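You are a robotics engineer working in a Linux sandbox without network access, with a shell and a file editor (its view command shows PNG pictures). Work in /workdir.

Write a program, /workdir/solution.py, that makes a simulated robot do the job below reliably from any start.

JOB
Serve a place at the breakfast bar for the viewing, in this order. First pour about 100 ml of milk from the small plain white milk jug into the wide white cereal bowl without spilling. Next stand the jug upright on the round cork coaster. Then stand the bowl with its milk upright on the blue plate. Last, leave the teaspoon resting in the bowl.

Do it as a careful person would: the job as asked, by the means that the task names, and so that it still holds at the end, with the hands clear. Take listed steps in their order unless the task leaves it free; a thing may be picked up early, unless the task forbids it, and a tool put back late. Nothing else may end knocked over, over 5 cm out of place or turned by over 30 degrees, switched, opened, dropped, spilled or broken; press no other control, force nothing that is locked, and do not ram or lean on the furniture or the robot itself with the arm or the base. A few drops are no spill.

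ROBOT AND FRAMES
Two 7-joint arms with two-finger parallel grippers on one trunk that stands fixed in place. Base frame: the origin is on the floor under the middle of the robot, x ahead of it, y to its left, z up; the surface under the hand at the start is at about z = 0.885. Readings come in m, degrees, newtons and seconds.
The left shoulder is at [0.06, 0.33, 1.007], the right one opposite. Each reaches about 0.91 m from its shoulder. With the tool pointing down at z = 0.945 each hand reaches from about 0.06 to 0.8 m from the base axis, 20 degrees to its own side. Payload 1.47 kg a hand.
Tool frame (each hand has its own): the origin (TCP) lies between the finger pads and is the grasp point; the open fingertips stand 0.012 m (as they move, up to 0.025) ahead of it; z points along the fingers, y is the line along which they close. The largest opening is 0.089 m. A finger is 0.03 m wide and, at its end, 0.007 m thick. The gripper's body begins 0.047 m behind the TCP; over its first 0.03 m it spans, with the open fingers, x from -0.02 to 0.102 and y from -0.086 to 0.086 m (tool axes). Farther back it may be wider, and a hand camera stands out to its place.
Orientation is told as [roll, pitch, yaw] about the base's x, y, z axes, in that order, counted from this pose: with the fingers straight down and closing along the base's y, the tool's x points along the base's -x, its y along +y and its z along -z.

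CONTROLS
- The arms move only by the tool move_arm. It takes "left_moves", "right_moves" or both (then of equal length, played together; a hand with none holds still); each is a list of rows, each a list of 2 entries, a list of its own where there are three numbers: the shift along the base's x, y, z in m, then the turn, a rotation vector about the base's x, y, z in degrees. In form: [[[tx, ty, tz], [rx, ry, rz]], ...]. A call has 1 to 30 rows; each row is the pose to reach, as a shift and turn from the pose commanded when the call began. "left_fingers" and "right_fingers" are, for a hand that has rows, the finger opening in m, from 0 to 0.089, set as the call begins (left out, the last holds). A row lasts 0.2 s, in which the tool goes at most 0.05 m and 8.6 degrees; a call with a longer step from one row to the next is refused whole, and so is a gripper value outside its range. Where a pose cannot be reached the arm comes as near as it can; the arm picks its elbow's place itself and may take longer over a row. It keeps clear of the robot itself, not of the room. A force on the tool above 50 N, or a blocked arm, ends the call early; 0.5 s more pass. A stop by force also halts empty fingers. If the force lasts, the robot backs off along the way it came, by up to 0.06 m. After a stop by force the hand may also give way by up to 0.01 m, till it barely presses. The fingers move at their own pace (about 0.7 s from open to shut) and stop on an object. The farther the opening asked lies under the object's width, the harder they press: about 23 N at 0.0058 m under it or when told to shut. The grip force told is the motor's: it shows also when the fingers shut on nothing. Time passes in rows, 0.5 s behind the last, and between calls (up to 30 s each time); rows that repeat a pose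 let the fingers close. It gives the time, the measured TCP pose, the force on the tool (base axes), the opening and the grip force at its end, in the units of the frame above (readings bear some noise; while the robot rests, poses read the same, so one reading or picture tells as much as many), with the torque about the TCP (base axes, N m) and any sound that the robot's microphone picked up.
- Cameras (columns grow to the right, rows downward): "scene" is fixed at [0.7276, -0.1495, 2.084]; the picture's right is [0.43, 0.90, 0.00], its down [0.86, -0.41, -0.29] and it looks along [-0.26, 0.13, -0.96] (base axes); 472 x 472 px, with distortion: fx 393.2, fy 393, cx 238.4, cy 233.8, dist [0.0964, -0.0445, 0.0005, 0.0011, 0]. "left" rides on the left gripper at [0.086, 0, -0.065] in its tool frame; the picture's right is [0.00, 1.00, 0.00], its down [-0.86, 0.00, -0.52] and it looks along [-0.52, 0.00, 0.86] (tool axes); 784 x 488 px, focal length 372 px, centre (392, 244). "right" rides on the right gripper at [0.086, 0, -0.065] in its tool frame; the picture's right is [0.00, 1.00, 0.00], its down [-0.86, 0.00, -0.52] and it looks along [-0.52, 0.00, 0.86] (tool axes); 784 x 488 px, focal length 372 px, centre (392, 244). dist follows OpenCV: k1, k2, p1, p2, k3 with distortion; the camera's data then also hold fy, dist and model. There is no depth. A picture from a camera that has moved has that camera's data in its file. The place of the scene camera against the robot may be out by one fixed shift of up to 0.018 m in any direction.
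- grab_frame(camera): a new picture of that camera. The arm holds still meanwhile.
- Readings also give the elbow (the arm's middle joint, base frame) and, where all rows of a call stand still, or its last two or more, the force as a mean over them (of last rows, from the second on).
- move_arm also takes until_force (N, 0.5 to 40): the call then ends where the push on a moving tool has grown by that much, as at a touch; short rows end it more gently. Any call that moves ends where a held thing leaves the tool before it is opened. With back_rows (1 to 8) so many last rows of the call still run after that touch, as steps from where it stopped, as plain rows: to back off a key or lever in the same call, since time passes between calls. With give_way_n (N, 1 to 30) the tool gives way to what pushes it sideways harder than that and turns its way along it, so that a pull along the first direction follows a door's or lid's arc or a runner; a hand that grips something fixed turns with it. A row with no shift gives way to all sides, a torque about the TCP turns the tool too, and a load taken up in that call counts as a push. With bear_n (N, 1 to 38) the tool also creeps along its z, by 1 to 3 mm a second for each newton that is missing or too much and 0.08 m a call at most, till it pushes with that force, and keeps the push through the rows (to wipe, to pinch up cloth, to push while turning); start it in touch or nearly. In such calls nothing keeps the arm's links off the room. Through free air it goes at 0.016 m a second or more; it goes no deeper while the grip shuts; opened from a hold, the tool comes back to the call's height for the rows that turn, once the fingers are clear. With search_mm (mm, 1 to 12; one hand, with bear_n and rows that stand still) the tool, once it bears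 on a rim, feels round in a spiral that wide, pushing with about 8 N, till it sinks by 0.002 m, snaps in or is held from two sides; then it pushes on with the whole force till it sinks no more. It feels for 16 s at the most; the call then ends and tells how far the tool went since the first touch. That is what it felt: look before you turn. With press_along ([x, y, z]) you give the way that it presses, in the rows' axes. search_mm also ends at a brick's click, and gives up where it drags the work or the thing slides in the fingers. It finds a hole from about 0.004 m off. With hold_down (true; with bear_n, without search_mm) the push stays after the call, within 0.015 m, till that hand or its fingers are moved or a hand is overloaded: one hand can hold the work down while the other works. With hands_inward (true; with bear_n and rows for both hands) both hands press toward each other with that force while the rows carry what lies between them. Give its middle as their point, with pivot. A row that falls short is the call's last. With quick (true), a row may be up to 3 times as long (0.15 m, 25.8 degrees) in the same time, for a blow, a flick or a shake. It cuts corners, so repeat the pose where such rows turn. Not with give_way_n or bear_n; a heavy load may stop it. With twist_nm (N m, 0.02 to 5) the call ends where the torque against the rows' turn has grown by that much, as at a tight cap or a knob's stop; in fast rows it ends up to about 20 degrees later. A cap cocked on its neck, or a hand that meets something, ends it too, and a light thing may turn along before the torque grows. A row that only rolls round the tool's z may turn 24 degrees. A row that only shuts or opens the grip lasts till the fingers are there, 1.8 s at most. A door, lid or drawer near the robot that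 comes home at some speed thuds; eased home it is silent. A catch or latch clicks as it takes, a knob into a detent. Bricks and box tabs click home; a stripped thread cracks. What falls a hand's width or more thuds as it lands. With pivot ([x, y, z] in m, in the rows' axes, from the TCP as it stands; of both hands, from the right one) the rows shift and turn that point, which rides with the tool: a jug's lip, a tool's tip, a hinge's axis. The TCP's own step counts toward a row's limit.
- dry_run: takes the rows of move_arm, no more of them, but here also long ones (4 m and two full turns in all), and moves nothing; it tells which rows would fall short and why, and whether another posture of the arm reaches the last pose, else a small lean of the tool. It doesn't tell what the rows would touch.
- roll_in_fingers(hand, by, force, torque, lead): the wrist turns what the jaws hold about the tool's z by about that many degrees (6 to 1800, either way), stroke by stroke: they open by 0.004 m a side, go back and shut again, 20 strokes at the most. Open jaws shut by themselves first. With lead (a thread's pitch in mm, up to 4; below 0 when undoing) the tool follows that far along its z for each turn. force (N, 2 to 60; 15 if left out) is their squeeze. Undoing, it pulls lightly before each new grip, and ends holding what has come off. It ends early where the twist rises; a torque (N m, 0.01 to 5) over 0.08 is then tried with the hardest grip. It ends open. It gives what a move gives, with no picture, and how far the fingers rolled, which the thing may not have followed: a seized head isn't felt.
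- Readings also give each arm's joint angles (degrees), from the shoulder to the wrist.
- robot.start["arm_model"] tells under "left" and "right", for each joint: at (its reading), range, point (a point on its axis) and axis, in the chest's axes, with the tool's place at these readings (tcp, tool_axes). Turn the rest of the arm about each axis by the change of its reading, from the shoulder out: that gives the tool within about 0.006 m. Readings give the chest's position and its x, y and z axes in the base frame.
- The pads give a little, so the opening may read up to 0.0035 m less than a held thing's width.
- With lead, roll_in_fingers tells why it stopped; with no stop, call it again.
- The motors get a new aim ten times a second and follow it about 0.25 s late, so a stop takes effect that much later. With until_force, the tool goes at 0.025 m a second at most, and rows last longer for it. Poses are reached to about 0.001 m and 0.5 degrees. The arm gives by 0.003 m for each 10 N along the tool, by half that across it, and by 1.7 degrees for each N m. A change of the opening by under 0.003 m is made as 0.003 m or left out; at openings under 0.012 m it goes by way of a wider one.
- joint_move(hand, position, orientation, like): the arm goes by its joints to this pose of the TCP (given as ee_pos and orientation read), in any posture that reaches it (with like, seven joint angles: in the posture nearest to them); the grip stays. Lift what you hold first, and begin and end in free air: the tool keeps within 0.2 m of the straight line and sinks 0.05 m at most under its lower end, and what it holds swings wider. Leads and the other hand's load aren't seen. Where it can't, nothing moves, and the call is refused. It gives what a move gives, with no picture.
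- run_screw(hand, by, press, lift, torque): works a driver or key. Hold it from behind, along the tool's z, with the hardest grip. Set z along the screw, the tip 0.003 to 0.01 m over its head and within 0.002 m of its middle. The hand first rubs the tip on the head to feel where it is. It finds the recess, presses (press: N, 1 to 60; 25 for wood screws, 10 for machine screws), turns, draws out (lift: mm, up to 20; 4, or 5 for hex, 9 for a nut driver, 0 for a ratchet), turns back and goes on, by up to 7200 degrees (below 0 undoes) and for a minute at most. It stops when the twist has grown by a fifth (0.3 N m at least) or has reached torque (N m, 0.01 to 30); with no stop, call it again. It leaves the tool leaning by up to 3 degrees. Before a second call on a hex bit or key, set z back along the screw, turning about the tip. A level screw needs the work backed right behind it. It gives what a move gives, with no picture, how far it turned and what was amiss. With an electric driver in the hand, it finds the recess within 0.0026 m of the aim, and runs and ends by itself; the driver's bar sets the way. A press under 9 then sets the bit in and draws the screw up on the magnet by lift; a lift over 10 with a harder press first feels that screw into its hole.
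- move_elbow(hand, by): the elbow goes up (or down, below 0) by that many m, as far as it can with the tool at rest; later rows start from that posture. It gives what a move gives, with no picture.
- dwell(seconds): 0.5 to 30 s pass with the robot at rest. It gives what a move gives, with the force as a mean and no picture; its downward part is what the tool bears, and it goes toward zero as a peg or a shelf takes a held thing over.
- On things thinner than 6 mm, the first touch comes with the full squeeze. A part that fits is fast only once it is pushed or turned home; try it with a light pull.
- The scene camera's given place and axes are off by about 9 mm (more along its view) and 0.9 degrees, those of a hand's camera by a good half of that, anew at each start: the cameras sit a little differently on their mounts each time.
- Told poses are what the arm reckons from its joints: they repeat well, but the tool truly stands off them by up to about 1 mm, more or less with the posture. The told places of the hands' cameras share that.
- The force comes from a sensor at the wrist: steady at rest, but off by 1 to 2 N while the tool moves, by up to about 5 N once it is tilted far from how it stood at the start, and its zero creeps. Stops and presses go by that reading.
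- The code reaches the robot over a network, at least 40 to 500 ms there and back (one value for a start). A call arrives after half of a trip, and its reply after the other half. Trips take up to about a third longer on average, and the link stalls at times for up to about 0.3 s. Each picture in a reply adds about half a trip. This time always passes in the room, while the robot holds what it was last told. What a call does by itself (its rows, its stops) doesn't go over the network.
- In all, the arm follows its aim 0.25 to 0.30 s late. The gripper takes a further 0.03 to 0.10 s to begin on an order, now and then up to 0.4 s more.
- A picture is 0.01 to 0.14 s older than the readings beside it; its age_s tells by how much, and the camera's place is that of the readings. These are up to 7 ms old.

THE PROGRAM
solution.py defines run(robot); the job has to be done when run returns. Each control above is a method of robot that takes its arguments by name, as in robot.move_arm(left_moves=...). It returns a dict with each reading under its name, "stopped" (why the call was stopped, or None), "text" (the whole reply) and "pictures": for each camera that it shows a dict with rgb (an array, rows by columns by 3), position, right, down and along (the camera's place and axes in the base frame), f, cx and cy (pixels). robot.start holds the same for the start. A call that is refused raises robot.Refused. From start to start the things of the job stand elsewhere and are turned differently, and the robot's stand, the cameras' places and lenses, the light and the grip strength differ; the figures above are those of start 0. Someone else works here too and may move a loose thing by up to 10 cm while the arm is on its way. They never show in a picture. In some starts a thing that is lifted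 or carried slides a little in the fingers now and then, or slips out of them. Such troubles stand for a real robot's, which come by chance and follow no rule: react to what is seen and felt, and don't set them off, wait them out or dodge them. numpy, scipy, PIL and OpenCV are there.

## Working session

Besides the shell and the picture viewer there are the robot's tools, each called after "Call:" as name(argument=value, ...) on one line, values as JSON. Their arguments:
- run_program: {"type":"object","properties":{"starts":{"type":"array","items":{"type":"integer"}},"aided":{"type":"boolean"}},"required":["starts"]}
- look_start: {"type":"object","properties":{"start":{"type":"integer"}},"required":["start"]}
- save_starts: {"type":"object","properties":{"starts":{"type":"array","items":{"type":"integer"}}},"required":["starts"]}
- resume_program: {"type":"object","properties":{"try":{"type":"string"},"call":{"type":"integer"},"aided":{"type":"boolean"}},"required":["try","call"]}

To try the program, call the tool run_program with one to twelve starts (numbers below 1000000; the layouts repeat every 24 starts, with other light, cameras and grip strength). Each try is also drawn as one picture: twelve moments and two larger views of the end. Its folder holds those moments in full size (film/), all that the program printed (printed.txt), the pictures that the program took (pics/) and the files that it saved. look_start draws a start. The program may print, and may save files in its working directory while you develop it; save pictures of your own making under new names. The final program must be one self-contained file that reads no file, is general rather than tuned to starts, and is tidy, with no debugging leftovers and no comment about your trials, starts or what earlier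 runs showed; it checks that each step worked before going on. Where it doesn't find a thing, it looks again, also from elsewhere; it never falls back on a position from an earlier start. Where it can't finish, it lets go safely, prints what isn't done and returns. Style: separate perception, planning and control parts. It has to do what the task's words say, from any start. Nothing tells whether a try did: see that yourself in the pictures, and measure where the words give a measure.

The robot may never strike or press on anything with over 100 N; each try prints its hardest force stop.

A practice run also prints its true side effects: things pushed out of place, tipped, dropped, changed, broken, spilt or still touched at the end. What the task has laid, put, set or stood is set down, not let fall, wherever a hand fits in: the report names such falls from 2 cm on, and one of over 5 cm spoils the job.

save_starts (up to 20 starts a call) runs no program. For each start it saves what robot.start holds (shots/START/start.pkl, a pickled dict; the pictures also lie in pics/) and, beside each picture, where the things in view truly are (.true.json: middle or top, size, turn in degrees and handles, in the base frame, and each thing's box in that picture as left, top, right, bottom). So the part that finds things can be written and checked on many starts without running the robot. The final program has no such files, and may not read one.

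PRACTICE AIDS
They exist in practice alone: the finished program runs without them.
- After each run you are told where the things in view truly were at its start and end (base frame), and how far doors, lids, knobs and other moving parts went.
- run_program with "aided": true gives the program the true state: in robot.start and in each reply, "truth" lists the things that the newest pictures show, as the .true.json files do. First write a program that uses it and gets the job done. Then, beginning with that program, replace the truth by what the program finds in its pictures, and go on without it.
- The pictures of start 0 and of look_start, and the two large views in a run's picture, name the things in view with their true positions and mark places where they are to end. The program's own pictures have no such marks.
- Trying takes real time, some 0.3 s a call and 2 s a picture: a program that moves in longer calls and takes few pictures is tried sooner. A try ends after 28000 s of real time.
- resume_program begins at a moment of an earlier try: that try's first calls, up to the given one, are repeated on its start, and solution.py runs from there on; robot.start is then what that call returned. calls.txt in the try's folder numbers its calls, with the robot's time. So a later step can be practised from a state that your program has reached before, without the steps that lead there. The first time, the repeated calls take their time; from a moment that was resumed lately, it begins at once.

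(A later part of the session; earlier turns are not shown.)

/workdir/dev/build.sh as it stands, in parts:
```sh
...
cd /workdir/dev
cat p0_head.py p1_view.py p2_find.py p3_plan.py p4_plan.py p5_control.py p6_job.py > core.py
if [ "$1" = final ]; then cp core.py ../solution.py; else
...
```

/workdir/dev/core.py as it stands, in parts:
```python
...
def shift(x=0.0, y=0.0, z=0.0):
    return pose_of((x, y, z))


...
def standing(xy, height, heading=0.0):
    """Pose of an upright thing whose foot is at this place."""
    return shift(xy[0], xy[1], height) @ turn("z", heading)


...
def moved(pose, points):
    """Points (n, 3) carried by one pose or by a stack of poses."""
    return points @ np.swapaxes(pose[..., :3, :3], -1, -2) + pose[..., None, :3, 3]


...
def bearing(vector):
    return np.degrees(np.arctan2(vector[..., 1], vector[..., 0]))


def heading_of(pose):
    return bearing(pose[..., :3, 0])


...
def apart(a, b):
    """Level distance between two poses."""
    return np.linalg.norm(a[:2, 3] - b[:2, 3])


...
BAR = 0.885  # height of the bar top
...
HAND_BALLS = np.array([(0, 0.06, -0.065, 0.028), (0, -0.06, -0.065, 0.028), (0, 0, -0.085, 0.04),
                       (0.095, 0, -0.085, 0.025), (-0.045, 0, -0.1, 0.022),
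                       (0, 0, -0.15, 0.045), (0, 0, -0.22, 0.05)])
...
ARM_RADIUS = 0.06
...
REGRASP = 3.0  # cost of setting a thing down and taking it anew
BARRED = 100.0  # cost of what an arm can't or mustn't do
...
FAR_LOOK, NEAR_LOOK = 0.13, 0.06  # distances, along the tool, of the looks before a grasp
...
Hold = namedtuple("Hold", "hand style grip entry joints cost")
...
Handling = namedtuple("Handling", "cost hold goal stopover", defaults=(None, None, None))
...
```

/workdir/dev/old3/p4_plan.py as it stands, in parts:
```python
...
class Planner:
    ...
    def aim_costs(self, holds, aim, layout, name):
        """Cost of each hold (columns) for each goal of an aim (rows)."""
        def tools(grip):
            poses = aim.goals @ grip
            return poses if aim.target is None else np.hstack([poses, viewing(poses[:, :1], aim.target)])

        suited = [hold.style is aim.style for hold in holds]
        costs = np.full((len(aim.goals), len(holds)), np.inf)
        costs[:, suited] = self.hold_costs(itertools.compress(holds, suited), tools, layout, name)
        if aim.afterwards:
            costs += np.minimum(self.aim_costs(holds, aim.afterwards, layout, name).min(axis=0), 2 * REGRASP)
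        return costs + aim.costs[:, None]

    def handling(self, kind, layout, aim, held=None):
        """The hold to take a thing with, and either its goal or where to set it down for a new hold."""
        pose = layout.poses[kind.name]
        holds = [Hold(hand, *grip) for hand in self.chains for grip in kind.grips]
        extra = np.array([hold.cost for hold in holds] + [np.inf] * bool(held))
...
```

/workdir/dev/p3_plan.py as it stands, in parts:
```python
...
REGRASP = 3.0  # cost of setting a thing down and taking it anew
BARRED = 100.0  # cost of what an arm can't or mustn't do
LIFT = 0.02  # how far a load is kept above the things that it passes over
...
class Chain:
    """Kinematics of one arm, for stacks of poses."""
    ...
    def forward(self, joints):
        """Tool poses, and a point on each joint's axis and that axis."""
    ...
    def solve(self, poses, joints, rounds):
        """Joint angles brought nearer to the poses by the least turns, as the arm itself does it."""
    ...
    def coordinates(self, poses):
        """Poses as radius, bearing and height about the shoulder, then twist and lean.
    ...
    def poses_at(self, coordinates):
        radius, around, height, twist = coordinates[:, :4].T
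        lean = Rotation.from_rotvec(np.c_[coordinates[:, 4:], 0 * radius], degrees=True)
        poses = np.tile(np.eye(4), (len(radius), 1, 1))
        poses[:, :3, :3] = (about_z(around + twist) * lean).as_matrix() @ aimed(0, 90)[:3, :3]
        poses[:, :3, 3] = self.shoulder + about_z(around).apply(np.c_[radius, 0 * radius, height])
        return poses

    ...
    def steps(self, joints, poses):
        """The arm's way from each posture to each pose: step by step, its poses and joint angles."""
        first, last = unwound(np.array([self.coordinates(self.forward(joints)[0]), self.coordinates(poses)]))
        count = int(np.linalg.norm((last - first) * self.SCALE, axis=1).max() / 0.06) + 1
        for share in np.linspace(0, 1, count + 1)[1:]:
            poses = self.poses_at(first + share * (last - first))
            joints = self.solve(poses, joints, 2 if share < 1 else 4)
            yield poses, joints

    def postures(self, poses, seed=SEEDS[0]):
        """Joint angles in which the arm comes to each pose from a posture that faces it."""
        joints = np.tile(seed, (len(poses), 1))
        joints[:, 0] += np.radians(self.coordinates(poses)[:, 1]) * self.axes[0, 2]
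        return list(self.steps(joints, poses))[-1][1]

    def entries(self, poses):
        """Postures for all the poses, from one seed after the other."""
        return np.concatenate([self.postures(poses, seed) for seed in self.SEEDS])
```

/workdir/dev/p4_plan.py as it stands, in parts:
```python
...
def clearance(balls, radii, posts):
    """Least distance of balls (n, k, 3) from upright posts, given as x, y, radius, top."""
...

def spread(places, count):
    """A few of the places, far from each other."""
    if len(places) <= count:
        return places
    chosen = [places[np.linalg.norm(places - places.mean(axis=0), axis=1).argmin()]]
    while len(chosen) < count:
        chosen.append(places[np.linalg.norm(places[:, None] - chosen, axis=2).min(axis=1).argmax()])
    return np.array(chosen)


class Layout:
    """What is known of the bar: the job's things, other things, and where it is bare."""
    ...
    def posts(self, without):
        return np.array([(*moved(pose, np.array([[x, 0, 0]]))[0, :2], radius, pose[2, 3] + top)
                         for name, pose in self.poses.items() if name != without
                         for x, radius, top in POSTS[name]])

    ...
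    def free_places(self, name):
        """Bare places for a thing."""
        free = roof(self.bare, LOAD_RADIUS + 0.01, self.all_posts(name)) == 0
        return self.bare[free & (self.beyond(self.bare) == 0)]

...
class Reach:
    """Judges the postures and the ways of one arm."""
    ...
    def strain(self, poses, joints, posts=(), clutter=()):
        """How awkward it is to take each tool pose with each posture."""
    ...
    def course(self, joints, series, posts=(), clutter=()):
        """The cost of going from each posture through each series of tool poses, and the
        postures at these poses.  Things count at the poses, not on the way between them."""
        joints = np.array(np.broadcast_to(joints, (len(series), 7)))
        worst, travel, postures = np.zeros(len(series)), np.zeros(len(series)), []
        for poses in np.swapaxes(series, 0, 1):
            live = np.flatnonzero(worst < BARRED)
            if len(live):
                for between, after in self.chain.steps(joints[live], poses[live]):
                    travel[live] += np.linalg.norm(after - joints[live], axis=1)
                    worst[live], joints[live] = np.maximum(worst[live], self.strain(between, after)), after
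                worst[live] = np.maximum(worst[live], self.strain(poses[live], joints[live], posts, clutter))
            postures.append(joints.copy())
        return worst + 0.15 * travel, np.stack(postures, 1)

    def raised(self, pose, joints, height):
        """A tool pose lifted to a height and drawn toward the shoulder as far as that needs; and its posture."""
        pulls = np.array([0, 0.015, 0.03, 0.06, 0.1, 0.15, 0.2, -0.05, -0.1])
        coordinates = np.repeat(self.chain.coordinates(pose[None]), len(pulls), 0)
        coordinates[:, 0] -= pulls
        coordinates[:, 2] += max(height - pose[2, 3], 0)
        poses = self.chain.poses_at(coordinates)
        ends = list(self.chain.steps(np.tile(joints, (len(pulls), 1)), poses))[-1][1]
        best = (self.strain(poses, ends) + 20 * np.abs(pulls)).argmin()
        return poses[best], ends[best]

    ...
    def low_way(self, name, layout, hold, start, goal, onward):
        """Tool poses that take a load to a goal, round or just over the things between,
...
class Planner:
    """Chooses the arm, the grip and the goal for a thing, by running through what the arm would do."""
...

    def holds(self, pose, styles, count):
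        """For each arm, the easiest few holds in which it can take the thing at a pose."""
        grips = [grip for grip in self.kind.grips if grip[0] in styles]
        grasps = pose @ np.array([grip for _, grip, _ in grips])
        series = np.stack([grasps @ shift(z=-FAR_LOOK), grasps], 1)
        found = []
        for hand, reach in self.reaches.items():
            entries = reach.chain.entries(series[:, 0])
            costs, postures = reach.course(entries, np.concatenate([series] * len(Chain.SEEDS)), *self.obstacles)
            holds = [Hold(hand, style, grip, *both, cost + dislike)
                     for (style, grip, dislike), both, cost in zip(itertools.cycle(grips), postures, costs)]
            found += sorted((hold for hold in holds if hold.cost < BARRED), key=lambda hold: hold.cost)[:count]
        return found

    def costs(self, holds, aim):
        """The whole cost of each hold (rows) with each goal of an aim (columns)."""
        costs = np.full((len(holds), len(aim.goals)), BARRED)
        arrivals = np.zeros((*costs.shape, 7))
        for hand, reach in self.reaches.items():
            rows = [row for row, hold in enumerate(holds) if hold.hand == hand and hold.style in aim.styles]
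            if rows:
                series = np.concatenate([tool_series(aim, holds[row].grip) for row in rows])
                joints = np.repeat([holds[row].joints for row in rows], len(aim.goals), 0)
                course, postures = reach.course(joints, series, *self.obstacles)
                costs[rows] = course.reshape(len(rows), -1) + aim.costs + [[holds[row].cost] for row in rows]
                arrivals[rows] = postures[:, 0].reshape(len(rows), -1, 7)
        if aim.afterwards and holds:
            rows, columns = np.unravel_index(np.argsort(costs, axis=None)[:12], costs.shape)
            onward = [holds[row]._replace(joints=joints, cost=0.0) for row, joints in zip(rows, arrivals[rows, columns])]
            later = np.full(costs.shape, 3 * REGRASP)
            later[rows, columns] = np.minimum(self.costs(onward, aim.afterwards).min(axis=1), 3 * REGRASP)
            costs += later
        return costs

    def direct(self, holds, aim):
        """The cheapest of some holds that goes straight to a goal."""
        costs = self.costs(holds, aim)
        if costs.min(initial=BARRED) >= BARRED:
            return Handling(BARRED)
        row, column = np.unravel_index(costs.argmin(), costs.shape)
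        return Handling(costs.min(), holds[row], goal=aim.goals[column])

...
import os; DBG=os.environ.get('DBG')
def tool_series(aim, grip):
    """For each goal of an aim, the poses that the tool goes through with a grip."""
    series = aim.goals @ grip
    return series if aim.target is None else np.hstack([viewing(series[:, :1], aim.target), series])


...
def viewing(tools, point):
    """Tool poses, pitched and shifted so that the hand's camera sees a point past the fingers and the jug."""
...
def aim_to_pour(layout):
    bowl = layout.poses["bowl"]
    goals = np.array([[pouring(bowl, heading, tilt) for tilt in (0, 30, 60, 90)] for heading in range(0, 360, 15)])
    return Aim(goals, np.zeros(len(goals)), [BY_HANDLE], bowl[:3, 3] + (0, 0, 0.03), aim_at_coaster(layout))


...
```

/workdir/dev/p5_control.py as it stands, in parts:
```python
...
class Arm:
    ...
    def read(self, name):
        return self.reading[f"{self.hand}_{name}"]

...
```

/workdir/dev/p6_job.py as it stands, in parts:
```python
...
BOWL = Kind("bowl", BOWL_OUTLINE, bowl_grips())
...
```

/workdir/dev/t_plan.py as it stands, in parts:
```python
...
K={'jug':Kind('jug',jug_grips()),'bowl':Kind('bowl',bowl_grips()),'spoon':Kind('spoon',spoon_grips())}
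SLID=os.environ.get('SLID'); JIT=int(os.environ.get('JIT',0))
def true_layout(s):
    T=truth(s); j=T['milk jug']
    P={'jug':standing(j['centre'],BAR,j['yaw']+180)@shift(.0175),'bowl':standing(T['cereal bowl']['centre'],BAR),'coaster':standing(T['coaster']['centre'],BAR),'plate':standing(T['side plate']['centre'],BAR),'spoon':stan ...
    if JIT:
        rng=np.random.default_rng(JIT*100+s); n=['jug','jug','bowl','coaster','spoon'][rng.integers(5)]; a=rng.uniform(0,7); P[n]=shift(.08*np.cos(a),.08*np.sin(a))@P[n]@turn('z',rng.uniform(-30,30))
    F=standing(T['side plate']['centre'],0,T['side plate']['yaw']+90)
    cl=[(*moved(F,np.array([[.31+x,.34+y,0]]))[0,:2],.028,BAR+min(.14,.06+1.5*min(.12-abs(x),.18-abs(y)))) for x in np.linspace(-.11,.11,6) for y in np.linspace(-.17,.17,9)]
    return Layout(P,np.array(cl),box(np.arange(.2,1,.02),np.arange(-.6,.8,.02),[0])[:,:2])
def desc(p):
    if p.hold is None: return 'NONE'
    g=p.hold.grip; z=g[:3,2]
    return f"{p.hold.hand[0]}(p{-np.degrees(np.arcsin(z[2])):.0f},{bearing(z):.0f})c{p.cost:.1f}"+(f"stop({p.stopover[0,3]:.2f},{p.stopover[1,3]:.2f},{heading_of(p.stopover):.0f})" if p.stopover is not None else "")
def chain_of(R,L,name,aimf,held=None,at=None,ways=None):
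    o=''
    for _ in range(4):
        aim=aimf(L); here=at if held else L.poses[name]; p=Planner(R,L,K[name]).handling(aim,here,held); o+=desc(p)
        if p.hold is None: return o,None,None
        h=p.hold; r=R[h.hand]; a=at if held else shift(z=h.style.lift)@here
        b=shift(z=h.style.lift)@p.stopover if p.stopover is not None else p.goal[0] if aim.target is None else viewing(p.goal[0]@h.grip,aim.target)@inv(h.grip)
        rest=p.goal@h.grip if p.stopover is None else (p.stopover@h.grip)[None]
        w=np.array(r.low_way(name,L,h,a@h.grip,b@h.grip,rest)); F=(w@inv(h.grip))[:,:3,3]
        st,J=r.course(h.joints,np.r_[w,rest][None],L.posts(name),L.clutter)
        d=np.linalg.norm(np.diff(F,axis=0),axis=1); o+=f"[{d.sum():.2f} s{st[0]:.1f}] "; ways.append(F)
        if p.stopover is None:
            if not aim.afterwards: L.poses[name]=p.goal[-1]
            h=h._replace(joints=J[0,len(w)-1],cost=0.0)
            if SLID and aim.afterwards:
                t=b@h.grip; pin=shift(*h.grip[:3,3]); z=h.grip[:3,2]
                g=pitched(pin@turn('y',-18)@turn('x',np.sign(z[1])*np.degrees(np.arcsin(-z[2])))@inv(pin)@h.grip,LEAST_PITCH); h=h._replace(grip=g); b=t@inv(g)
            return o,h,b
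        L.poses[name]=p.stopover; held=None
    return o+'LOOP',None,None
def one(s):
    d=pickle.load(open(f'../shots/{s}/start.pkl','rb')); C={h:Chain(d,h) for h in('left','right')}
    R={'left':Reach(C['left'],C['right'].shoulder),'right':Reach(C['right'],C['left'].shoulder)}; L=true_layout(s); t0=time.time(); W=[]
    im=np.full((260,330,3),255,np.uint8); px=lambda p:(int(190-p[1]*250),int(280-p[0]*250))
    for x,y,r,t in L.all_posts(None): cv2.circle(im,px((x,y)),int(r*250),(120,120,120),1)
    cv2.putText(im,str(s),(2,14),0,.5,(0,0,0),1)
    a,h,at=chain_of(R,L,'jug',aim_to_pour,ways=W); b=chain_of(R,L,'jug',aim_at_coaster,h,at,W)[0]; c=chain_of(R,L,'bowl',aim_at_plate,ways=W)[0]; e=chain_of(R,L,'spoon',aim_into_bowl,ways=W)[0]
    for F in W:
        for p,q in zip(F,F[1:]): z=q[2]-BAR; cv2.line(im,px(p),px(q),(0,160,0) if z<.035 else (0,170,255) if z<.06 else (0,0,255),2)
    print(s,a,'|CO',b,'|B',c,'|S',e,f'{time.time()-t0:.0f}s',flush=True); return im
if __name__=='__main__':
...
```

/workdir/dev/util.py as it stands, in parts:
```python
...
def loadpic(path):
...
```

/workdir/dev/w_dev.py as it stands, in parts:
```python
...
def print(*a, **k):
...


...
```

```bash
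cd /workdir/dev; export OMP_NUM_THREADS=1 OPENBLAS_NUM_THREADS=1; cat > t_dbg4.py <<'E'
from t_plan import *
s=int(sys.argv[1]); stop=standing((float(sys.argv[2]),float(sys.argv[3])),BAR,float(sys.argv[4]))
d=pickle.load(open(f'../shots/{s}/start.pkl','rb')); C={h:Chain(d,h) for h in('left','right')}
R={'left':Reach(C['left'],C['right'].shoulder),'right':Reach(C['right'],C['left'].shoulder)}; L=true_layout(s)
def needs(r,poses,joints,posts):
    tools, points, axes = r.chain.forward(joints)
    wrist, (low, high) = points[:, 4], r.chain.limits
    forearm = wrist[:, None] + np.array([[0], [0.1], [0.2], [0.3]]) * axes[:, None, 4]
    balls = np.concatenate([moved(poses, HAND_BALLS[:, :3]), forearm, points[:, 3:4]], 1)
    radii = np.r_[HAND_BALLS[:, 3], [ARM_RADIUS] * 5]
    return np.array([np.abs(tools - poses).max(axis=(1, 2)),np.degrees(np.minimum(joints - low, high - joints)).min(axis=1),np.linalg.norm(wrist - r.chain.shoulder, axis=1),clearance(balls, radii, r.robot),clearance(balls, radii, [(0, 0, 2, BAR)]),clearance(balls, radii,posts),clearance(balls, radii,L.clutter)]).T
P=Planner(R,L,K['jug']); aim=aim_to_pour(L); D=lambda j:np.degrees(j).round().astype(int)
H=P.holds(stop,aim.styles,30); c=P.costs(H,aim._replace(afterwards=None))
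for h,k in zip(H,c): print(h.hand,round(bearing(h.grip[:3,2])),round(h.cost,1),D(h.joints),k.min().round(1),k.argmin()*15)
for hand,r in R.items():
  for style,grip,_ in K['jug'].grips[:6]:
    S=np.concatenate([tool_series(aim,grip)]*4); E=r.chain.entries(S[:24,0]); e=r.course(E,S,*P.obstacles)[0]
    for i in np.argsort(e)[:2]:
        b,J=r.course(E[i],(stop@grip)[None,None],*P.obstacles)
        if b[0]<50: print('back',hand,round(bearing(grip[:3,2])),i%24*15,e[i].round(1),b.round(1),D(E[i]),D(J[0,0]))
h=H[0]; r=R[h.hand]; S=tool_series(aim,h.grip)
for i in range(24):
    J=h.joints[None]; o=[]
    for k in range(5):
        N=[]
        for p,J in r.chain.steps(J,S[i:i+1,k]): N.append(needs(r,p,J,L.posts('jug'))[0])
        N=np.array(N); o.append(f"m{N[:,0].max():.3f} l{N[:,1].min():.0f} w{N[:,2].max():.2f} r{N[:,3].min():.2f} b{N[:,4].min():.2f} p{N[-1,5]:.2f}")
        if k==0: J0=J
    tw=r.chain.coordinates(S[i,:1])[0,3]
    if abs(tw)<60: print(i*15,round(tw),D(J0[0]),D(J[0]),o[0],'|',o[1],'|',o[4])
E
python3 t_dbg4.py 16 0.78 0.1 120
```

```text
left -90 0.8 [ 54  64 -43  60 -44  42 100] 107.3 45
left -90 1.1 [ 37  58  -7  57 -78  56 108] 107.3 45
left -90 1.2 [  22   60   24   57 -101   69  108] 107.8 45
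left -90 1.4 [ 54  65 -42  60 -55  44 109] 108.3 45
left -90 1.4 [ 53  64 -44  58 -33  42  91] 110.6 15
left -90 1.6 [ 37  59  -5  58 -87  60 114] 108.3 45
left -90 1.7 [  22   61   26   59 -110   72  113] 107.7 30
left -90 1.7 [ 37  57  -9  56 -68  54 101] 107.4 45
left -90 1.9 [ 22  59  23  55 -93  66 103] 7.1 345
right -90 2.5 [  38   56  -15   58  140    7 -129] 109.0 120
right -90 3.9 [  29   56    6   57  101   -4 -105] 108.2 150
back right -90 345 1.1 [1.8] [-92 -53 110  70  -1 122 117] [-131  -91   86   62  -18  -45  107]
0 -38 [ 91  55 -93 111 -68 -95  72] [ 75  48 -50  93 -52 -95 149] m0.083 l0 w0.57 r0.08 b0.04 p0.13 | m0.000 l3 w0.45 r0.01 b0.12 p0.09 | m0.001 l0 w0.53 r0.13 b0.11 p0.05
15 -19 [ 127  -27  -69  121 -175  -14  162] [ 166  -78  -87  105 -162   -2  175] m0.258 l0 w0.57 r0.13 b0.04 p0.13 | m0.089 l0 w0.44 r0.01 b0.12 p0.09 | m0.017 l0 w0.49 r0.12 b0.12 p0.05
30 0 [ 175   39 -171  148 -173  -14  175] [ 166  -87  -81  117 -160   26  165] m0.827 l0 w0.57 r0.12 b0.04 p0.15 | m0.121 l0 w0.44 r-0.02 b0.12 p0.09 | m0.000 l7 w0.45 r0.10 b0.08 p0.05
45 19 [126 -32 -52 140 -98  41  94] [ -11   80   98  122 -166   48  175] m0.002 l41 w0.58 r0.11 b0.04 p0.16 | m0.003 l33 w0.50 r-0.01 b0.12 p0.09 | m0.536 l0 w0.51 r0.05 b0.12 p0.05
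60 37 [130 -16 -46 132 -84  52 105] [  76    9   -8  114 -150   35  175] m0.001 l45 w0.58 r0.06 b0.05 p0.16 | m0.001 l44 w0.53 r-0.05 b0.12 p0.09 | m0.947 l0 w0.50 r0.05 b0.12 p0.05
75 55 [126   3 -39 117 -66  60 108] [ 135   78 -100  116  -33  -15  175] m0.001 l49 w0.59 r0.02 b0.05 p0.16 | m0.000 l52 w0.59 r-0.05 b0.12 p0.09 | m0.711 l0 w0.51 r-0.06 b0.12 p0.05
345 -56 [ 68  55 -76  85 -73 -95  70] [ 56  52 -30  70 -68 -95 153] m0.195 l0 w0.57 r0.13 b0.04 p0.13 | m0.000 l1 w0.53 r0.08 b0.12 p0.09 | m0.042 l0 w0.59 r0.13 b0.12 p0.05
```

```bash
cd /workdir/dev; export OMP_NUM_THREADS=1 OPENBLAS_NUM_THREADS=1; python3 - <<'E'
s=open('p4_plan.py').read()
a=s.index('    def holds(self'); b=s.index('    def costs(self')
s=s[:a]+'''    def holds(self, poses, styles, count):
        """For each of some poses of the thing, the easiest few holds in which each arm takes it there."""
        styles, grips, dislikes = zip(*(grip for grip in self.kind.grips if grip[0] in styles))
        grasps = (poses[:, None] @ np.array(grips)).reshape(-1, 4, 4)
        series = np.concatenate([np.stack([grasps @ shift(z=-FAR_LOOK), grasps], 1)] * len(Chain.SEEDS))
        found = [[] for _ in poses]
        for hand, reach in self.reaches.items():
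            costs, postures = reach.course(reach.chain.entries(series[:len(grasps), 0]), series, *self.obstacles)
            costs = costs.reshape(-1, len(poses), len(grips)) + dislikes
            postures = postures.reshape(*costs.shape, 2, 7)
            for index, holds in enumerate(found):
                holds += [Hold(hand, styles[k], grips[k], *postures[seed, index, k], costs[seed, index, k])
                          for seed, k in cheapest(costs[:, index], count)]
        return found

'''+s[b:]
s=s.replace('''        if aim.afterwards and holds:
            rows, columns = np.unravel_index(np.argsort(costs, axis=None)[:12], costs.shape)
            onward = [holds[row]._replace(joints=joints, cost=0.0) for row, joints in zip(rows, arrivals[rows, columns])]
            later = np.full(costs.shape, 3 * REGRASP)
            later[rows, columns] = np.minimum(self.costs(onward, aim.afterwards).min(axis=1), 3 * REGRASP)
            costs += later
        return costs
''','''        if aim.afterwards:
            chosen = cheapest(costs, 16)
            onward = [holds[row]._replace(joints=arrivals[row, column], cost=0.0) for row, column in chosen]
            costs += 2 * REGRASP
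            for index, later in zip(chosen, self.costs(onward, aim.afterwards).min(axis=1)):
                costs[index] += min(later - 2 * REGRASP, 0)
        return costs
''')
a=s.index('    def direct(self'); b=s.index('def tool_series')
s=s[:a]+'''    def direct(self, aim, here, held=None):
        """The cheapest way to bring the thing straight to a goal."""
        holds = [held] if held else self.holds(here[None], aim.styles, 16)[0]
        costs = self.costs(holds, aim)
        return next((Handling(costs[row, column], holds[row], goal=aim.goals[column])
                     for row, column in cheapest(costs, 1)), Handling(BARRED))

    def indirect(self, aim, here, held=None):
        """The cheapest way to bring the thing to a goal by setting it down once for a new hold."""
        stopovers = self.layout.stopovers(self.kind.name, here)
        holds = [held] if held else self.holds(here[None], stopovers.styles, 12)[0]
        costs = self.costs(holds, stopovers)
        firsts = [Handling(costs[:, stop].min() + REGRASP, holds[costs[:, stop].argmin()],
                           stopover=stopovers.goals[stop, 0]) for stop, in cheapest(costs.min(axis=0, initial=BARRED), 100)]
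        if not firsts:
            return Handling(BARRED)
        seconds = self.holds(np.array([first.stopover for first in firsts]), aim.styles, 3)
        pairs = [(first, hold._replace(cost=hold.cost + first.cost))
                 for first, holds in zip(firsts, seconds) for hold in holds]
        costs = self.costs([hold for _, hold in pairs], aim)
        return next((pairs[row][0]._replace(cost=costs[row, column]) for row, column in cheapest(costs, 1)),
                    Handling(BARRED))

    def handling(self, aim, here, held=None):
        """The hold to take the thing with, and either its goal or where to set it down for a new hold."""
        direct = self.direct(aim, here, held)
        if direct.cost < (4 if aim.afterwards else 2.5) * REGRASP:
            return direct
        return min(direct, self.indirect(aim, here, held), key=lambda handling: handling.cost)


def place_for_bowl(reaches, layout, jug):
    """Where to bring the empty bowl, if the jug can hardly be poured where it stands; else None."""
    here = layout.poses["bowl"]
    places = [standing(place, BAR) for place in spread(layout.free_places("bowl"), 8)]
    least, best = BARRED, None
    for enough, plan in ((3.5 * REGRASP, Planner.direct), (5 * REGRASP, Planner.indirect)):
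        for place in [None, *sorted(places, key=lambda place: apart(place, here))]:
            other = layout if place is None else Layout({**layout.poses, "bowl": place}, layout.clutter, layout.bare)
            cost = plan(Planner(reaches, other, jug), aim_to_pour(other), layout.poses["jug"]).cost
            cost += 0 if place is None else REGRASP + 3 * apart(place, here)
            if DBG: print('    ',plan.__name__,place is not None and place[:2,3],round(cost,1))
            if cost < least:
                least, best = cost, place
            if least < enough - REGRASP:
                return best
        if least < enough:
            break
    return best


import os; DBG=os.environ.get('DBG')
'''+s[b:]
s=s.replace('''def spread(places''','''def cheapest(costs, count):
    """The indices of the lowest few costs that aren't barred."""
    order = np.argsort(costs, axis=None)[:count]
    return list(zip(*np.unravel_index(order[costs.flat[order] < BARRED], costs.shape)))


def spread(places''')
open('p4_plan.py','w').write(s)
s=open('t_plan.py').read()
s=s.replace('''    a,h,at=chain_of(R,L,'jug',aim_to_pour,ways=W); b=''','''    pl=place_for_bowl(R,L,K['jug']); pre=''
    if pl is not None: pre=f'BOWL({pl[0,3]:.2f},{pl[1,3]:.2f}) '; L.poses['bowl']=pl; cv2.circle(im,px(pl[:2,3]),18,(255,0,0),1)
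    a,h,at=chain_of(R,L,'jug',aim_to_pour,ways=W)
    if SLID and h: a+='|P '+desc(Planner(R,L,K['jug']).direct(aim_to_pour(L)._replace(afterwards=None),at,h))
    b=''').replace("print(s,a,","print(s,pre+a,")
open('t_plan.py','w').write(s)
E
time DBG=1 SLID=1 python3 t_plan.py ../pics/plan.png 16 22 2>&1
```

```text
     direct False 8.2
     direct [ 0.54 -0.38] 11.2
     direct [ 0.54 -0.3 ] 11.3
     direct [ 0.62 -0.34] 11.8
     direct [ 0.6  -0.28] 11.4
     direct [ 0.52 -0.24] 11.6
     direct [ 0.7 -0.3] 14.0
     direct [ 0.64 -0.2 ] 11.7
     direct [ 0.72 -0.14] 11.9
22 l(p24,90)c8.2[0.58 s1.3] |P l(p11,90)c0.9 |CO NONE |B r(p70,-80)c0.2[0.44 s0.2]  |S l(p90,180)c1.1[0.38 s0.6]  9s
     direct False 100.0
     direct [ 0.4  -0.22] 103.0
     direct [ 0.4  -0.16] 103.2
     direct [ 0.46 -0.14] 103.3
     direct [ 0.5 -0.2] 103.4
     direct [ 0.56 -0.14] 103.6
     direct [ 0.66 -0.16] 103.8
     direct [ 0.64 -0.06] 103.9
     direct [ 0.72 -0.02] 104.2
     indirect False 9.4
16 l(p43,160)c9.4stop(0.74,0.04,-120)[0.08 s1.1] l(p24,90)c3.3[0.57 s1.5] |P l(p11,90)c0.8 |CO l(p11,90)c1.7[0.40 s1.7]  |B l(p70,-120)c0.3[0.37 s0.2]  |S l(p75,0)c1.3[0.33 s0.4]  14s
real	0m14.338s
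user	0m22.708s
sys	0m0.359s
```

```bash
cd /workdir/dev; export OMP_NUM_THREADS=1 OPENBLAS_NUM_THREADS=1; cat > t_dbg5.py <<'E'
from t_plan import *
s=int(sys.argv[1])
d=pickle.load(open(f'../shots/{s}/start.pkl','rb')); C={h:Chain(d,h) for h in('left','right')}
R={'left':Reach(C['left'],C['right'].shoulder),'right':Reach(C['right'],C['left'].shoulder)}; L=true_layout(s)
def needs(r,poses,joints,posts):
    tools, points, axes = r.chain.forward(joints)
    wrist, (low, high) = points[:, 4], r.chain.limits
    forearm = wrist[:, None] + np.array([[0], [0.1], [0.2], [0.3]]) * axes[:, None, 4]
    balls = np.concatenate([moved(poses, HAND_BALLS[:, :3]), forearm, points[:, 3:4]], 1)
    radii = np.r_[HAND_BALLS[:, 3], [ARM_RADIUS] * 5]
    return np.array([np.abs(tools - poses).max(axis=(1, 2)),np.degrees(np.minimum(joints - low, high - joints)).min(axis=1),np.linalg.norm(wrist - r.chain.shoulder, axis=1),clearance(balls, radii, r.robot),clearance(balls, radii, [(0, 0, 2, BAR)]),clearance(balls, radii,posts),clearance(balls, radii,L.clutter)]).T
D=lambda j:np.degrees(j).round().astype(int)
a,h,at=chain_of(R,L,'jug',aim_to_pour,ways=[]); print(a,D(h.joints),at[:3,3],h.grip)
P=Planner(R,L,K['jug']); so=L.stopovers('jug',at); c=P.costs([h],so)[0]; r=R[h.hand]
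for i in np.argsort(c)[:12]:
    J=h.joints[None]; N=[]
    for p,J in r.chain.steps(J,so.goals[i]@h.grip): N.append(needs(r,p,J,L.posts('jug'))[0])
    N=np.array(N); print(so.goals[i,0,:2,3],round(heading_of(so.goals[i,0])),c[i].round(1),D(J[0]),f"m{N[:,0].max():.3f} l{N[:,1].min():.0f} w{N[:,2].max():.2f} r{N[:,3].min():.2f} b{N[:,4].min():.3f} p{N[-1,5]:.3f}")
E
SLID=1 python3 t_dbg5.py 22
```

```text
l(p24,90)c8.2[0.58 s1.3]  [104  31 -48 103  17   0  10] [ 0.3669 -0.3006  0.9769] [[-0.309   0.9511  0.     -0.0665]
 [ 0.1815  0.059   0.9816  0.0086]
 [ 0.9336  0.3033 -0.1908  0.0632]
 [ 0.      0.      0.      1.    ]]
[ 0.7 -0.3] -90 5.1 [ 73  97 -98  45  34  30  87] m0.001 l21 w0.64 r0.07 b0.018 p0.019
[ 0.64 -0.22] -75 5.2 [ 97 100 -96  79  35  37  87] m0.000 l18 w0.57 r0.01 b0.003 p0.005
[0.76 0.04] -165 11.5 [-17  97  99  47 -28  48 -59] m0.032 l21 w0.64 r0.13 b0.018 p0.016
[ 0.56 -0.24] 165 106.0 [ 19  95 102  28 -26  59 -64] m0.057 l23 w0.65 r0.13 b0.018 p0.007
[ 0.64 -0.22] -60 106.5 [ 87  97 -99  54  25  66  99] m0.001 l21 w0.63 r0.00 b0.018 p0.017
[ 0.7  -0.16] -60 106.9 [ 85  98 -99  64  28  54  95] m0.001 l20 w0.61 r0.02 b0.014 p0.002
[ 0.64 -0.22] 180 107.1 [ 20  94 100  22 -25  50 -63] m0.034 l24 w0.65 r0.13 b0.018 p0.010
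[ 0.7  -0.16] -165 108.1 [  0  97  97  49 -34  28 -50] m0.022 l21 w0.63 r0.13 b0.018 p-0.002
[ 0.56 -0.24] -90 108.4 [112  98 -88  98  47  17  71] m0.000 l20 w0.52 r-0.01 b0.005 p0.002
[ 0.8  -0.08] -150 108.7 [  8  94  95  24 -26  29 -55] m0.006 l24 w0.65 r0.13 b0.018 p0.026
[0.76 0.04] -30 108.8 [ 70  96 -98  55  22  77 102] m0.001 l22 w0.62 r0.02 b0.018 p0.002
[ 0.8  -0.08] -60 109.1 [ 70  98 -99  58  30  45  92] m0.001 l20 w0.62 r0.06 b0.015 p-0.003
```

```bash
cd /workdir/dev; export OMP_NUM_THREADS=1 OPENBLAS_NUM_THREADS=1; python3 - <<'E'
s=open('p4_plan.py').read()
s=s.replace('''            costs += 2 * REGRASP
''','''            costs += DEAD_END
''').replace("min(later - 2 * REGRASP, 0)","min(later - DEAD_END, 0)")
s=s.replace("if direct.cost < (4 if aim.afterwards else 2.5) * REGRASP:","if direct.cost < (3.5 if aim.afterwards else 2.5) * REGRASP:")
a=s.index('def place_for_bowl'); b=s.index('import os; DBG')
s=s[:a]+'''def place_for_bowl(reaches, layout, jug):
    """Where to bring the empty bowl, if the jug can hardly be poured where it stands; else None."""
    here = layout.poses["bowl"]
    places = [standing(place, BAR) for place in spread(layout.free_places("bowl"), 6)]
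    least, best = BARRED, None
    for plan, choice, enough in ((Planner.direct, [None], 3.5), (Planner.direct, places, 3.5),
                                 (Planner.indirect, [None], 4.5), (Planner.indirect, places[:4], 0)):
        for place in choice:
            other = layout if place is None else Layout({**layout.poses, "bowl": place}, layout.clutter, layout.bare)
            cost = plan(Planner(reaches, other, jug), aim_to_pour(other), layout.poses["jug"]).cost
            cost += 0 if place is None else REGRASP + 3 * apart(place, here)
            if DBG: print('    ',plan.__name__,place is not None and place[:2,3],round(cost,1))
            if cost < least:
                least, best = cost, place
        if least < enough * REGRASP:
            break
    return best


'''+s[b:]
open('p4_plan.py','w').write(s)
s=open('p3_plan.py').read()
s=s.replace('''BARRED = 100.0''','''DEAD_END = 4 * REGRASP  # cost of a hold in which the next step can't be done
BARRED = 100.0''')
open('p3_plan.py','w').write(s)
s=open('t_plan.py').read()
s=s.replace('''o+=desc(p)
        if p.hold is None: return o,None,None
''','''o+=desc(p)
        if p.hold is None and held:
            so=L.stopovers(name,here); p=Planner(R,L,K[name]).direct(so,here,held)
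            if p.hold: p=p._replace(stopover=p.goal[0]); o+='>'+desc(p)
        if p.hold is None: return o,None,None
''')
open('t_plan.py','w').write(s)
E
time SLID=1 python3 t_plan.py ../pics/plan.png 2>&1 | sort -n | sed 's/|B.*\] *\([0-9]*s\)$/\1/'
```

```text
0 l(p24,-90)c3.8[0.31 s2.1] |P l(p11,-90)c0.7 |CO l(p11,-90)c2.0[0.31 s2.0]  5s
1 r(p24,90)c7.8[0.51 s1.6] |P r(p11,90)c1.5 |CO r(p11,90)c3.7[0.40 s3.0]  5s
2 r(p24,90)c5.3[0.68 s2.0] |P r(p11,90)c2.2 |CO r(p11,90)c5.0[0.23 s4.5]  6s
3 l(p18,90)c6.3[0.58 s1.8] |P l(p11,90)c2.2 |CO l(p11,90)c5.6[0.27 s3.6]  5s
4 r(p33,160)c10.9stop(0.74,-0.14,-120)[0.21 s1.2] l(p18,90)c3.1[0.59 s1.6] |P l(p11,90)c1.0 |CO l(p11,90)c1.8[0.33 s1.9]  17s
5 l(p18,90)c3.7[0.64 s2.0] |P l(p11,90)c1.5 |CO l(p11,90)c1.9[0.34 s2.0]  6s
6 l(p33,140)c12.3stop(0.76,0.10,-105)[0.14 s0.5] l(p24,90)c4.5[0.57 s1.5] |P l(p11,90)c1.1 |CO l(p11,90)c2.6[0.40 s2.7]  19s
7 BOWL(0.64,-0.18) l(p18,-90)c5.4[0.41 s103.0] |P NONE |CO NONE 3s
8 l(p18,90)c2.7[0.64 s1.6] |P l(p11,90)c1.8 |CO l(p11,90)c1.0[0.29 s1.0]  4s
9 l(p43,0)c12.2stop(0.76,0.02,-45)[0.12 s0.5] l(p18,90)c7.6[0.70 s2.3] |P l(p11,90)c2.4 |CO l(p11,90)c11.3stop(0.72,-0.08,-90)[0.56 s1.7] r(p24,90)c2.8[0.21 s1.4]  27s
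10 r(p43,-140)c10.7stop(0.66,-0.20,60)[0.22 s0.7] l(p24,-90)c2.7[0.23 s1.3] |P l(p11,-90)c0.8 |CO l(p11,-90)c1.6[0.55 s1.7]  11s
11 r(p43,160)c12.1stop(0.78,-0.22,-105)[0.02 s0.6] r(p12,90)c6.4[0.47 s3.3] |P r(p11,90)c1.3 |CO r(p11,90)c1.4[0.19 s1.5]  12s
12 l(p24,-90)c15.7[0.49 s3.8] |P l(p11,-90)c1.5 |CO l(p11,-90)c15.7stop(0.66,-0.24,15)[0.50 s5.1] r(p24,90)c5.2[0.42 s2.5]  36s
13 l(p43,0)c7.2stop(0.78,0.04,-45)[0.00 s0.3] l(p18,90)c3.1[0.62 s1.7] |P l(p11,90)c1.9 |CO l(p11,90)c1.8[0.34 s1.8]  18s
14 l(p43,0)c9.6stop(0.85,0.07,-15)[0.03 s0.4] r(p24,90)c5.4[0.87 s2.1] |P r(p11,90)c1.9 |CO r(p11,90)c1.6[0.36 s1.7]  12s
15 l(p18,90)c5.5[0.51 s1.8] |P l(p11,90)c1.3 |CO l(p11,90)c1.8[0.46 s1.8]  3s
16 l(p43,160)c9.4stop(0.74,0.04,-120)[0.08 s1.1] l(p24,90)c3.3[0.57 s1.5] |P l(p11,90)c0.8 |CO l(p11,90)c1.7[0.40 s1.7]  17s
17 l(p18,90)c3.5[0.80 s2.3] |P l(p11,90)c1.9 |CO l(p11,90)c1.5[0.58 s1.5]  3s
18 l(p33,-20)c8.8stop(0.82,-0.04,15)[0.15 s0.8] l(p24,-90)c2.6[0.33 s0.9] |P l(p11,-90)c1.0 |CO l(p11,-90)c0.9[0.31 s0.9]  19s
19 r(p33,-20)c10.8stop(0.84,-0.14,75)[0.01 s0.3] r(p33,-20)c10.6stop(0.84,-0.14,75)[0.00 s0.3] r(p33,-20)c10.6stop(0.84,-0.14,75)[0.00 s0.3] r(p33,-20)c10.6stop(0.84,-0.14,75)[0.00 s0.3] LOOP |CO r(p12,-90)c3.2[0.26 s1.4]  25s
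20 r(p33,180)c12.5stop(0.76,-0.12,-105)[0.21 s1.4] l(p18,90)c4.9[0.53 s2.4] |P l(p11,90)c1.0 |CO l(p11,90)c5.0[0.20 s3.1]  23s
21 l(p33,20)c11.2stop(0.54,-0.26,-15)[0.38 s0.7] r(p24,90)c3.1[0.46 s1.2] |P r(p11,90)c0.9 |CO r(p11,90)c0.8[0.37 s0.8]  14s
22 l(p24,90)c14.2[0.58 s1.3] |P l(p11,90)c0.9 |CO NONE>l(p11,90)c5.1stop(0.70,-0.30,-90)[0.45 s3.1] r(p43,20)c7.5stop(0.64,-0.22,-45)[0.10 s0.5] r(p18,90)c1.7[0.24 s1.5]  58s
23 r(p33,-140)c13.8stop(0.42,-0.16,30)[0.45 s1.0] r(p24,90)c3.2[0.07 s1.0] |P r(p11,90)c0.9 |CO r(p11,90)c2.5[0.52 s2.1]  30s
real	3m18.597s
user	6m11.050s
sys	0m3.936s
```

```bash
cd /workdir/dev; export OMP_NUM_THREADS=1 OPENBLAS_NUM_THREADS=1; python3 - <<'E'
s=open('p3_plan.py').read()
a=s.index('        count = int(np.linalg.norm((last'); b=s.index('    def postures')
s=s[:a]+'''        counts = np.linalg.norm((last - first) * self.SCALE, axis=1) // 0.06 + 1
        for step in range(1, int(counts.max()) + 1):
            going = np.flatnonzero(counts >= step)
            poses = self.poses_at(first[going] + step / counts[going, None] * (last - first)[going])
            joints[going] = self.solve(poses, joints[going], 3)
            yield going, poses

    def reached(self, joints, poses):
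        """Joint angles in which the arm comes to each pose from each posture."""
        joints = np.array(np.broadcast_to(joints, (len(poses), 7)))
        list(self.steps(joints, poses))
        return joints

'''+s[b:]
s=s.replace('''        """The arm's way from each posture to each pose: step by step, its poses and joint angles."""''','''        """Move each posture to each pose; step by step, gives those that are still going and their poses."""''')
s=s.replace("        return list(self.steps(joints, poses))[-1][1]\n","        return self.reached(joints, poses)\n")
open('p3_plan.py','w').write(s)
s=open('p4_plan.py').read()
a=s.index('        joints = np.array(np.broadcast_to(joints, (len(series), 7)))'); b=s.index('        return worst + 0.15')
s=s[:a]+'''        joints = np.array(np.broadcast_to(joints, (len(series), 7)))
        worst, travel, postures = np.zeros(len(series)), np.zeros(len(series)), []
        for poses in np.swapaxes(series, 0, 1):
            live = np.flatnonzero(worst < BARRED)
            if len(live):
                moving = joints[live]
                for going, between in self.chain.steps(moving, poses[live]):
                    rows = live[going]
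                    travel[rows] += np.linalg.norm(moving[going] - joints[rows], axis=1)
                    joints[rows] = moving[going]
                    worst[rows] = np.maximum(worst[rows], self.strain(between, joints[rows]))
                worst[live] = np.maximum(worst[live], self.strain(poses[live], joints[live], posts, clutter))
            postures.append(joints.copy())
'''+s[b:]
s=s.replace("ends = list(self.chain.steps(np.tile(joints, (len(pulls), 1)), poses))[-1][1]","ends = self.chain.reached(joints, poses)")
open('p4_plan.py','w').write(s)
E
cat > t_needs.py <<'E'
from t_plan import *
def setup(s):
    d=pickle.load(open(f'../shots/{s}/start.pkl','rb')); C={h:Chain(d,h) for h in('left','right')}
    return {'left':Reach(C['left'],C['right'].shoulder),'right':Reach(C['right'],C['left'].shoulder)}, true_layout(s)
def needs(r,poses,joints,posts,clutter):
    tools, points, axes = r.chain.forward(joints)
    wrist, (low, high) = points[:, 4], r.chain.limits
    forearm = wrist[:, None] + np.array([[0], [0.1], [0.2], [0.3]]) * axes[:, None, 4]
    balls = np.concatenate([moved(poses, HAND_BALLS[:, :3]), forearm, points[:, 3:4]], 1)
    radii = np.r_[HAND_BALLS[:, 3], [ARM_RADIUS] * 5]
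    return np.array([np.linalg.norm((tools - poses) * (0.2, 0.2, 0.2, 1), axis=(1, 2)),np.degrees(np.minimum(joints - low, high - joints)).min(axis=1),np.linalg.norm(wrist - r.chain.shoulder, axis=1),clearance(balls, radii, r.robot),clearance(balls, radii, [(0, 0, 2, BAR)]),clearance(balls, radii,posts),clearance(balls, radii,clutter)]).T
D=lambda j:np.degrees(j).round().astype(int)
def trace(r,J,poses,L,name='jug'):
    J=J[None]
    for p in poses:
        J=r.chain.reached(J,p[None]); n=needs(r,p[None],J,L.posts(name),L.clutter)[0]
        print(p[:3,3].round(2),f"tw{r.chain.coordinates(p[None])[0,3]:.0f}",D(J[0]),f"m{n[0]:.4f} l{n[1]:.0f} w{n[2]:.2f} r{n[3]:.2f} b{n[4]:.3f} p{n[5]:.3f} c{n[6]:.3f}")
E
cat > t_dbg6.py <<'E'
from t_needs import *
R,L=setup(int(sys.argv[1]))
pl=place_for_bowl(R,L,K['jug'])
if pl is not None: L.poses['bowl']=pl
aim=aim_to_pour(L); p=Planner(R,L,K['jug']).handling(aim,L.poses['jug']); h=p.hold; r=R[h.hand]; print(desc(p))
a=shift(z=h.style.lift)@L.poses['jug']@h.grip; b=viewing(p.goal[0]@h.grip,aim.target)
w=np.array(r.low_way('jug',L,h,a,b,p.goal@h.grip)); trace(r,h.joints,np.r_[w[::2],w[-1:],p.goal@h.grip],L)
E
python3 t_dbg6.py 7;  SLID=1 python3 t_plan.py ../pics/plan.png 19 7
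```

```text
l(p18,-90)c4.5
[ 0.88 -0.02  1.04] tw29 [ 36  76 -47  23 -11  30  61] m0.0025 l26 w0.65 r0.17 b0.097 p0.118 c0.125
[ 0.85 -0.02  1.03] tw28 [ 45  64 -40  48 -26  20  68] m0.0183 l51 w0.63 r0.15 b0.111 p0.100 c0.132
[ 0.82 -0.03  1.  ] tw27 [ 56  60 -52  69 -33   7  81] m0.0000 l58 w0.60 r0.15 b0.082 p0.071 c0.137
[ 0.79 -0.03  0.97] tw26 [ 63  60 -58  79 -35   0  86] m0.0000 l58 w0.57 r0.14 b0.059 p0.038 c0.148
[ 0.76 -0.04  0.97] tw25 [ 69  57 -61  86 -37  -4  88] m0.0000 l61 w0.55 r0.14 b0.061 p0.025 c0.167
[ 0.73 -0.04  0.97] tw24 [ 74  56 -65  93 -38  -8  89] m0.0000 l62 w0.53 r0.14 b0.063 p0.019 c0.185
[ 0.71 -0.05  0.97] tw23 [ 79  54 -68  98 -39 -11  89] m0.0000 l64 w0.51 r0.14 b0.064 p0.019 c0.203
[ 0.68 -0.05  0.97] tw22 [ 83  53 -70 103 -40 -14  89] m0.0000 l65 w0.50 r0.14 b0.066 p0.020 c0.220
[ 0.66 -0.06  0.97] tw21 [ 87  52 -72 107 -41 -16  89] m0.0000 l66 w0.48 r0.13 b0.068 p0.023 c0.238
[ 0.64 -0.06  0.97] tw20 [ 91  50 -74 111 -42 -18  88] m0.0000 l68 w0.47 r0.12 b0.069 p0.029 c0.255
[ 0.62 -0.07  0.97] tw19 [ 94  49 -76 114 -43 -20  87] m0.0000 l67 w0.46 r0.11 b0.071 p0.039 c0.271
[ 0.6  -0.07  0.97] tw18 [ 97  47 -77 116 -44 -21  87] m0.0000 l65 w0.45 r0.10 b0.073 p0.050 c0.287
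[ 0.58 -0.08  0.98] tw17 [100  44 -78 118 -46 -21  86] m0.0000 l63 w0.44 r0.10 b0.081 p0.067 c0.304
[ 0.56 -0.09  1.  ] tw16 [103  38 -78 119 -51 -18  84] m0.0000 l62 w0.43 r0.11 b0.101 p0.091 c0.321
[ 0.55 -0.09  1.02] tw16 [106  30 -78 120 -55 -14  82] m0.0000 l61 w0.43 r0.13 b0.120 p0.115 c0.339
[ 0.53 -0.1   1.03] tw15 [108  23 -77 120 -59  -9  80] m0.0000 l61 w0.43 r0.13 b0.139 p0.136 c0.356
[ 0.52 -0.11  1.05] tw14 [107  15 -72 119 -60  -4  75] m0.0000 l62 w0.43 r0.14 b0.155 p0.155 c0.372
[ 0.52 -0.11  1.05] tw14 [107  15 -72 119 -60  -4  75] m0.0000 l62 w0.43 r0.14 b0.155 p0.155 c0.372
[ 0.56 -0.31  1.04] tw22 [ 87  52 -56  79 -40  -2  84] m0.0000 l66 w0.57 r0.12 b0.122 p0.087 c0.470
[ 0.57 -0.3   1.07] tw43 [ 83  49 -53  83 -28 -15  95] m0.0000 l69 w0.56 r0.13 b0.147 p0.083 c0.446
[ 0.58 -0.27  1.08] tw64 [ 75  47 -45  89 -17 -31 106] m0.0000 l64 w0.55 r0.13 b0.119 p0.057 c0.390
[ 0.61 -0.23  1.1 ] tw87 [ 64  45 -33  90 -12 -45 122] m0.0000 l50 w0.54 r0.13 b0.086 p0.055 c0.340
7 BOWL(0.64,-0.18) l(p18,-90)c4.5[0.41 s103.0] |P NONE |CO NONE |B r(p70,-40)c0.3[0.43 s0.3]  |S l(p75,0)c1.3[0.38 s0.4]  5s
19 r(p33,-20)c10.0stop(0.84,-0.14,75)[0.01 s0.3] r(p12,-90)c4.8[0.52 s2.3] |P r(p11,-90)c1.2 |CO r(p11,-90)c1.4[0.19 s1.4]  |B r(p70,-120)c0.3[0.46 s0.3]  |S l(p90,180)c1.2[0.54 s1.1]  9s
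```

```bash
cd /workdir/runs; ls; for r in */; do echo "$r $(grep -oh '[a-z]*@[0-9]*:moved[0-9]*' $r/printed.txt | tr '\n' ' ')"; done; ls 028*; grep -il "moved\|someone" */*.txt | head -20
```

```text
003_start2
004_start12
005_start9
006_start9
007_start9
008_start48
008_start51
009_start48
009_start49
009_start50
009_start52
009_start54
009_start55
010_start10
010_start11
010_start12
010_start13
010_start14
010_start15
010_start8
010_start9
011_start52
011_start54
011_start56
011_start57
011_start58
011_start59
012_start58
013_start58
014_start58
015_start58
016_start58
017_start52
018_start52
018_start56
018_start57
018_start58
019_start56
019_start57
019_start59
020_start60
020_start61
020_start62
020_start63
020_start64
020_start65
021_start61
022_start61
023_start52
023_start58
023_start61
023_start64
024_start13
024_start37
024_start61
025_start37
025_start57
026_start0
026_start1
026_start2
027_start0
027_start2
027_start3
027_start4
027_start5
027_start6
028_start1
028_start5
028_start6
028_start7
003_start2/ 
004_start12/ 
005_start9/ 
006_start9/ 
007_start9/ 
008_start48/ 
008_start51/ 
009_start48/ 
009_start49/ 
009_start50/ 
009_start52/ 
009_start54/ 
009_start55/ 
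010_start10/ 
010_start11/ 
010_start12/ 
010_start13/ 
010_start14/ 
010_start15/ 
010_start8/ 
010_start9/ 
011_start52/ 
011_start54/ 
011_start56/ 
011_start57/ 
011_start58/ 
011_start59/ 
012_start58/ 
013_start58/ 
014_start58/ 
015_start58/ 
016_start58/ 
017_start52/ 
018_start52/ jug@9:moved63 
018_start56/ 
018_start57/ 
018_start58/ 
019_start56/ 
019_start57/ 
019_start59/ 
020_start60/ 
020_start61/ jug@9:moved59 jug@21:moved32 
020_start62/ 
020_start63/ 
020_start64/ 
020_start65/ 
021_start61/ 
022_start61/ 
023_start52/ 
023_start58/ 
023_start61/ 
023_start64/ 
024_start13/ 
024_start37/ 
024_start61/ 
025_start37/ 
025_start57/ 
026_start0/ 
026_start1/ 
026_start2/ spoon@30:moved94 
027_start0/ 
027_start2/ bowl@19:moved23 spoon@30:moved33 
027_start3/ 
027_start4/ 
027_start5/ 
027_start6/ spoon@34:moved47 
028_start1/ 
028_start5/ 
028_start6/ jug@9:moved30 jug@15:moved23 
028_start7/ 
028_start1:
calls.txt
detail.txt
film
film.png
log.pkl
pics
printed.txt
solution.py

028_start5:
calls.txt
detail.txt
film
film.png
log.pkl
pics
printed.txt
solution.py

028_start6:
calls.txt
detail.txt
film
film.png
log.pkl
pics
printed.txt
solution.py

028_start7:
calls.txt
detail.txt
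film
film.png
log.pkl
pics
printed.txt
solution.py
004_start12/printed.txt
018_start52/printed.txt
020_start61/printed.txt
026_start2/printed.txt
027_start0/detail.txt
027_start2/printed.txt
027_start6/printed.txt
028_start6/printed.txtgrep: 003_start2//printed.txt: No such file or directory
```

```bash
cd /workdir/runs; ls 003_start2; tail -5 028_start6/printed.txt | cut -c1-600; cat > /workdir/dev/t_mover.py <<'E'
from ds import *
# when did things jump (by the truth in the logs), and where was the camera then
for run in sorted(glob.glob('/workdir/runs/0[0-9][0-9]_*')):
    last={}; out=[]
    for e in entries(os.path.basename(run)):
        if 'truth' not in e: continue
        for n,t in e['truth'].items():
            if 'centre' not in t: continue
            c=np.array(t['centre'][:2]); z=t['foot_top_z'][0]
            if n in last and last[n][2]!=e['n'] and np.linalg.norm(c-last[n][0])>0.015 and abs(z-last[n][1])<0.002 and np.linalg.norm(c-last[n][0])<0.11 and z<0.887 and n not in [o[0] for o in out]:
                cam=loadpic(e['file'])['position']; out.append((n,last[n][2],e['n'],round(1000*np.linalg.norm(c-last[n][0])),e['kind'],round(np.linalg.norm(np.array(cam)-np.r_[last[n][0],.92]),2)))
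            last[n]=(c,z,e['n'])
    if out: print(os.path.basename(run),out)
E
cd /workdir/dev; python3 t_mover.py
```

```text
pics
Not done: stand the jug on the coaster
Not done: stand the bowl on the plate
Not done: leave the spoon in the bowl
jug@9:moved30 held@14:turn27 jug@15:moved23 held@20:turn9 ml0/0.14 w75 ml21/0.46 w76 ml92/0.46 w-23 ml98/0.48 held@28:turn6
clock 339.0 calls 164 pics 28 cpu 67
008_start51 [('teaspoon', 26, 27, 57, 'spoon', np.float64(0.21))]
009_start54 [('teaspoon', 32, 33, 58, 'spoon', np.float64(0.14))]
018_start52 [('milk jug', 8, 9, 67, 'jug', np.float64(0.32))]
026_start2 [('teaspoon', 28, 29, 94, 'close', np.float64(0.14))]
027_start2 [('cereal bowl', 14, 15, 21, 'close', np.float64(0.31)), ('teaspoon', 29, 30, 34, 'spoon', np.float64(0.25))]
028_start6 [('milk jug', 8, 9, 30, 'jug', np.float64(0.28)), ('cereal bowl', 26, 27, 24, 'held', np.float64(0.31))]
```

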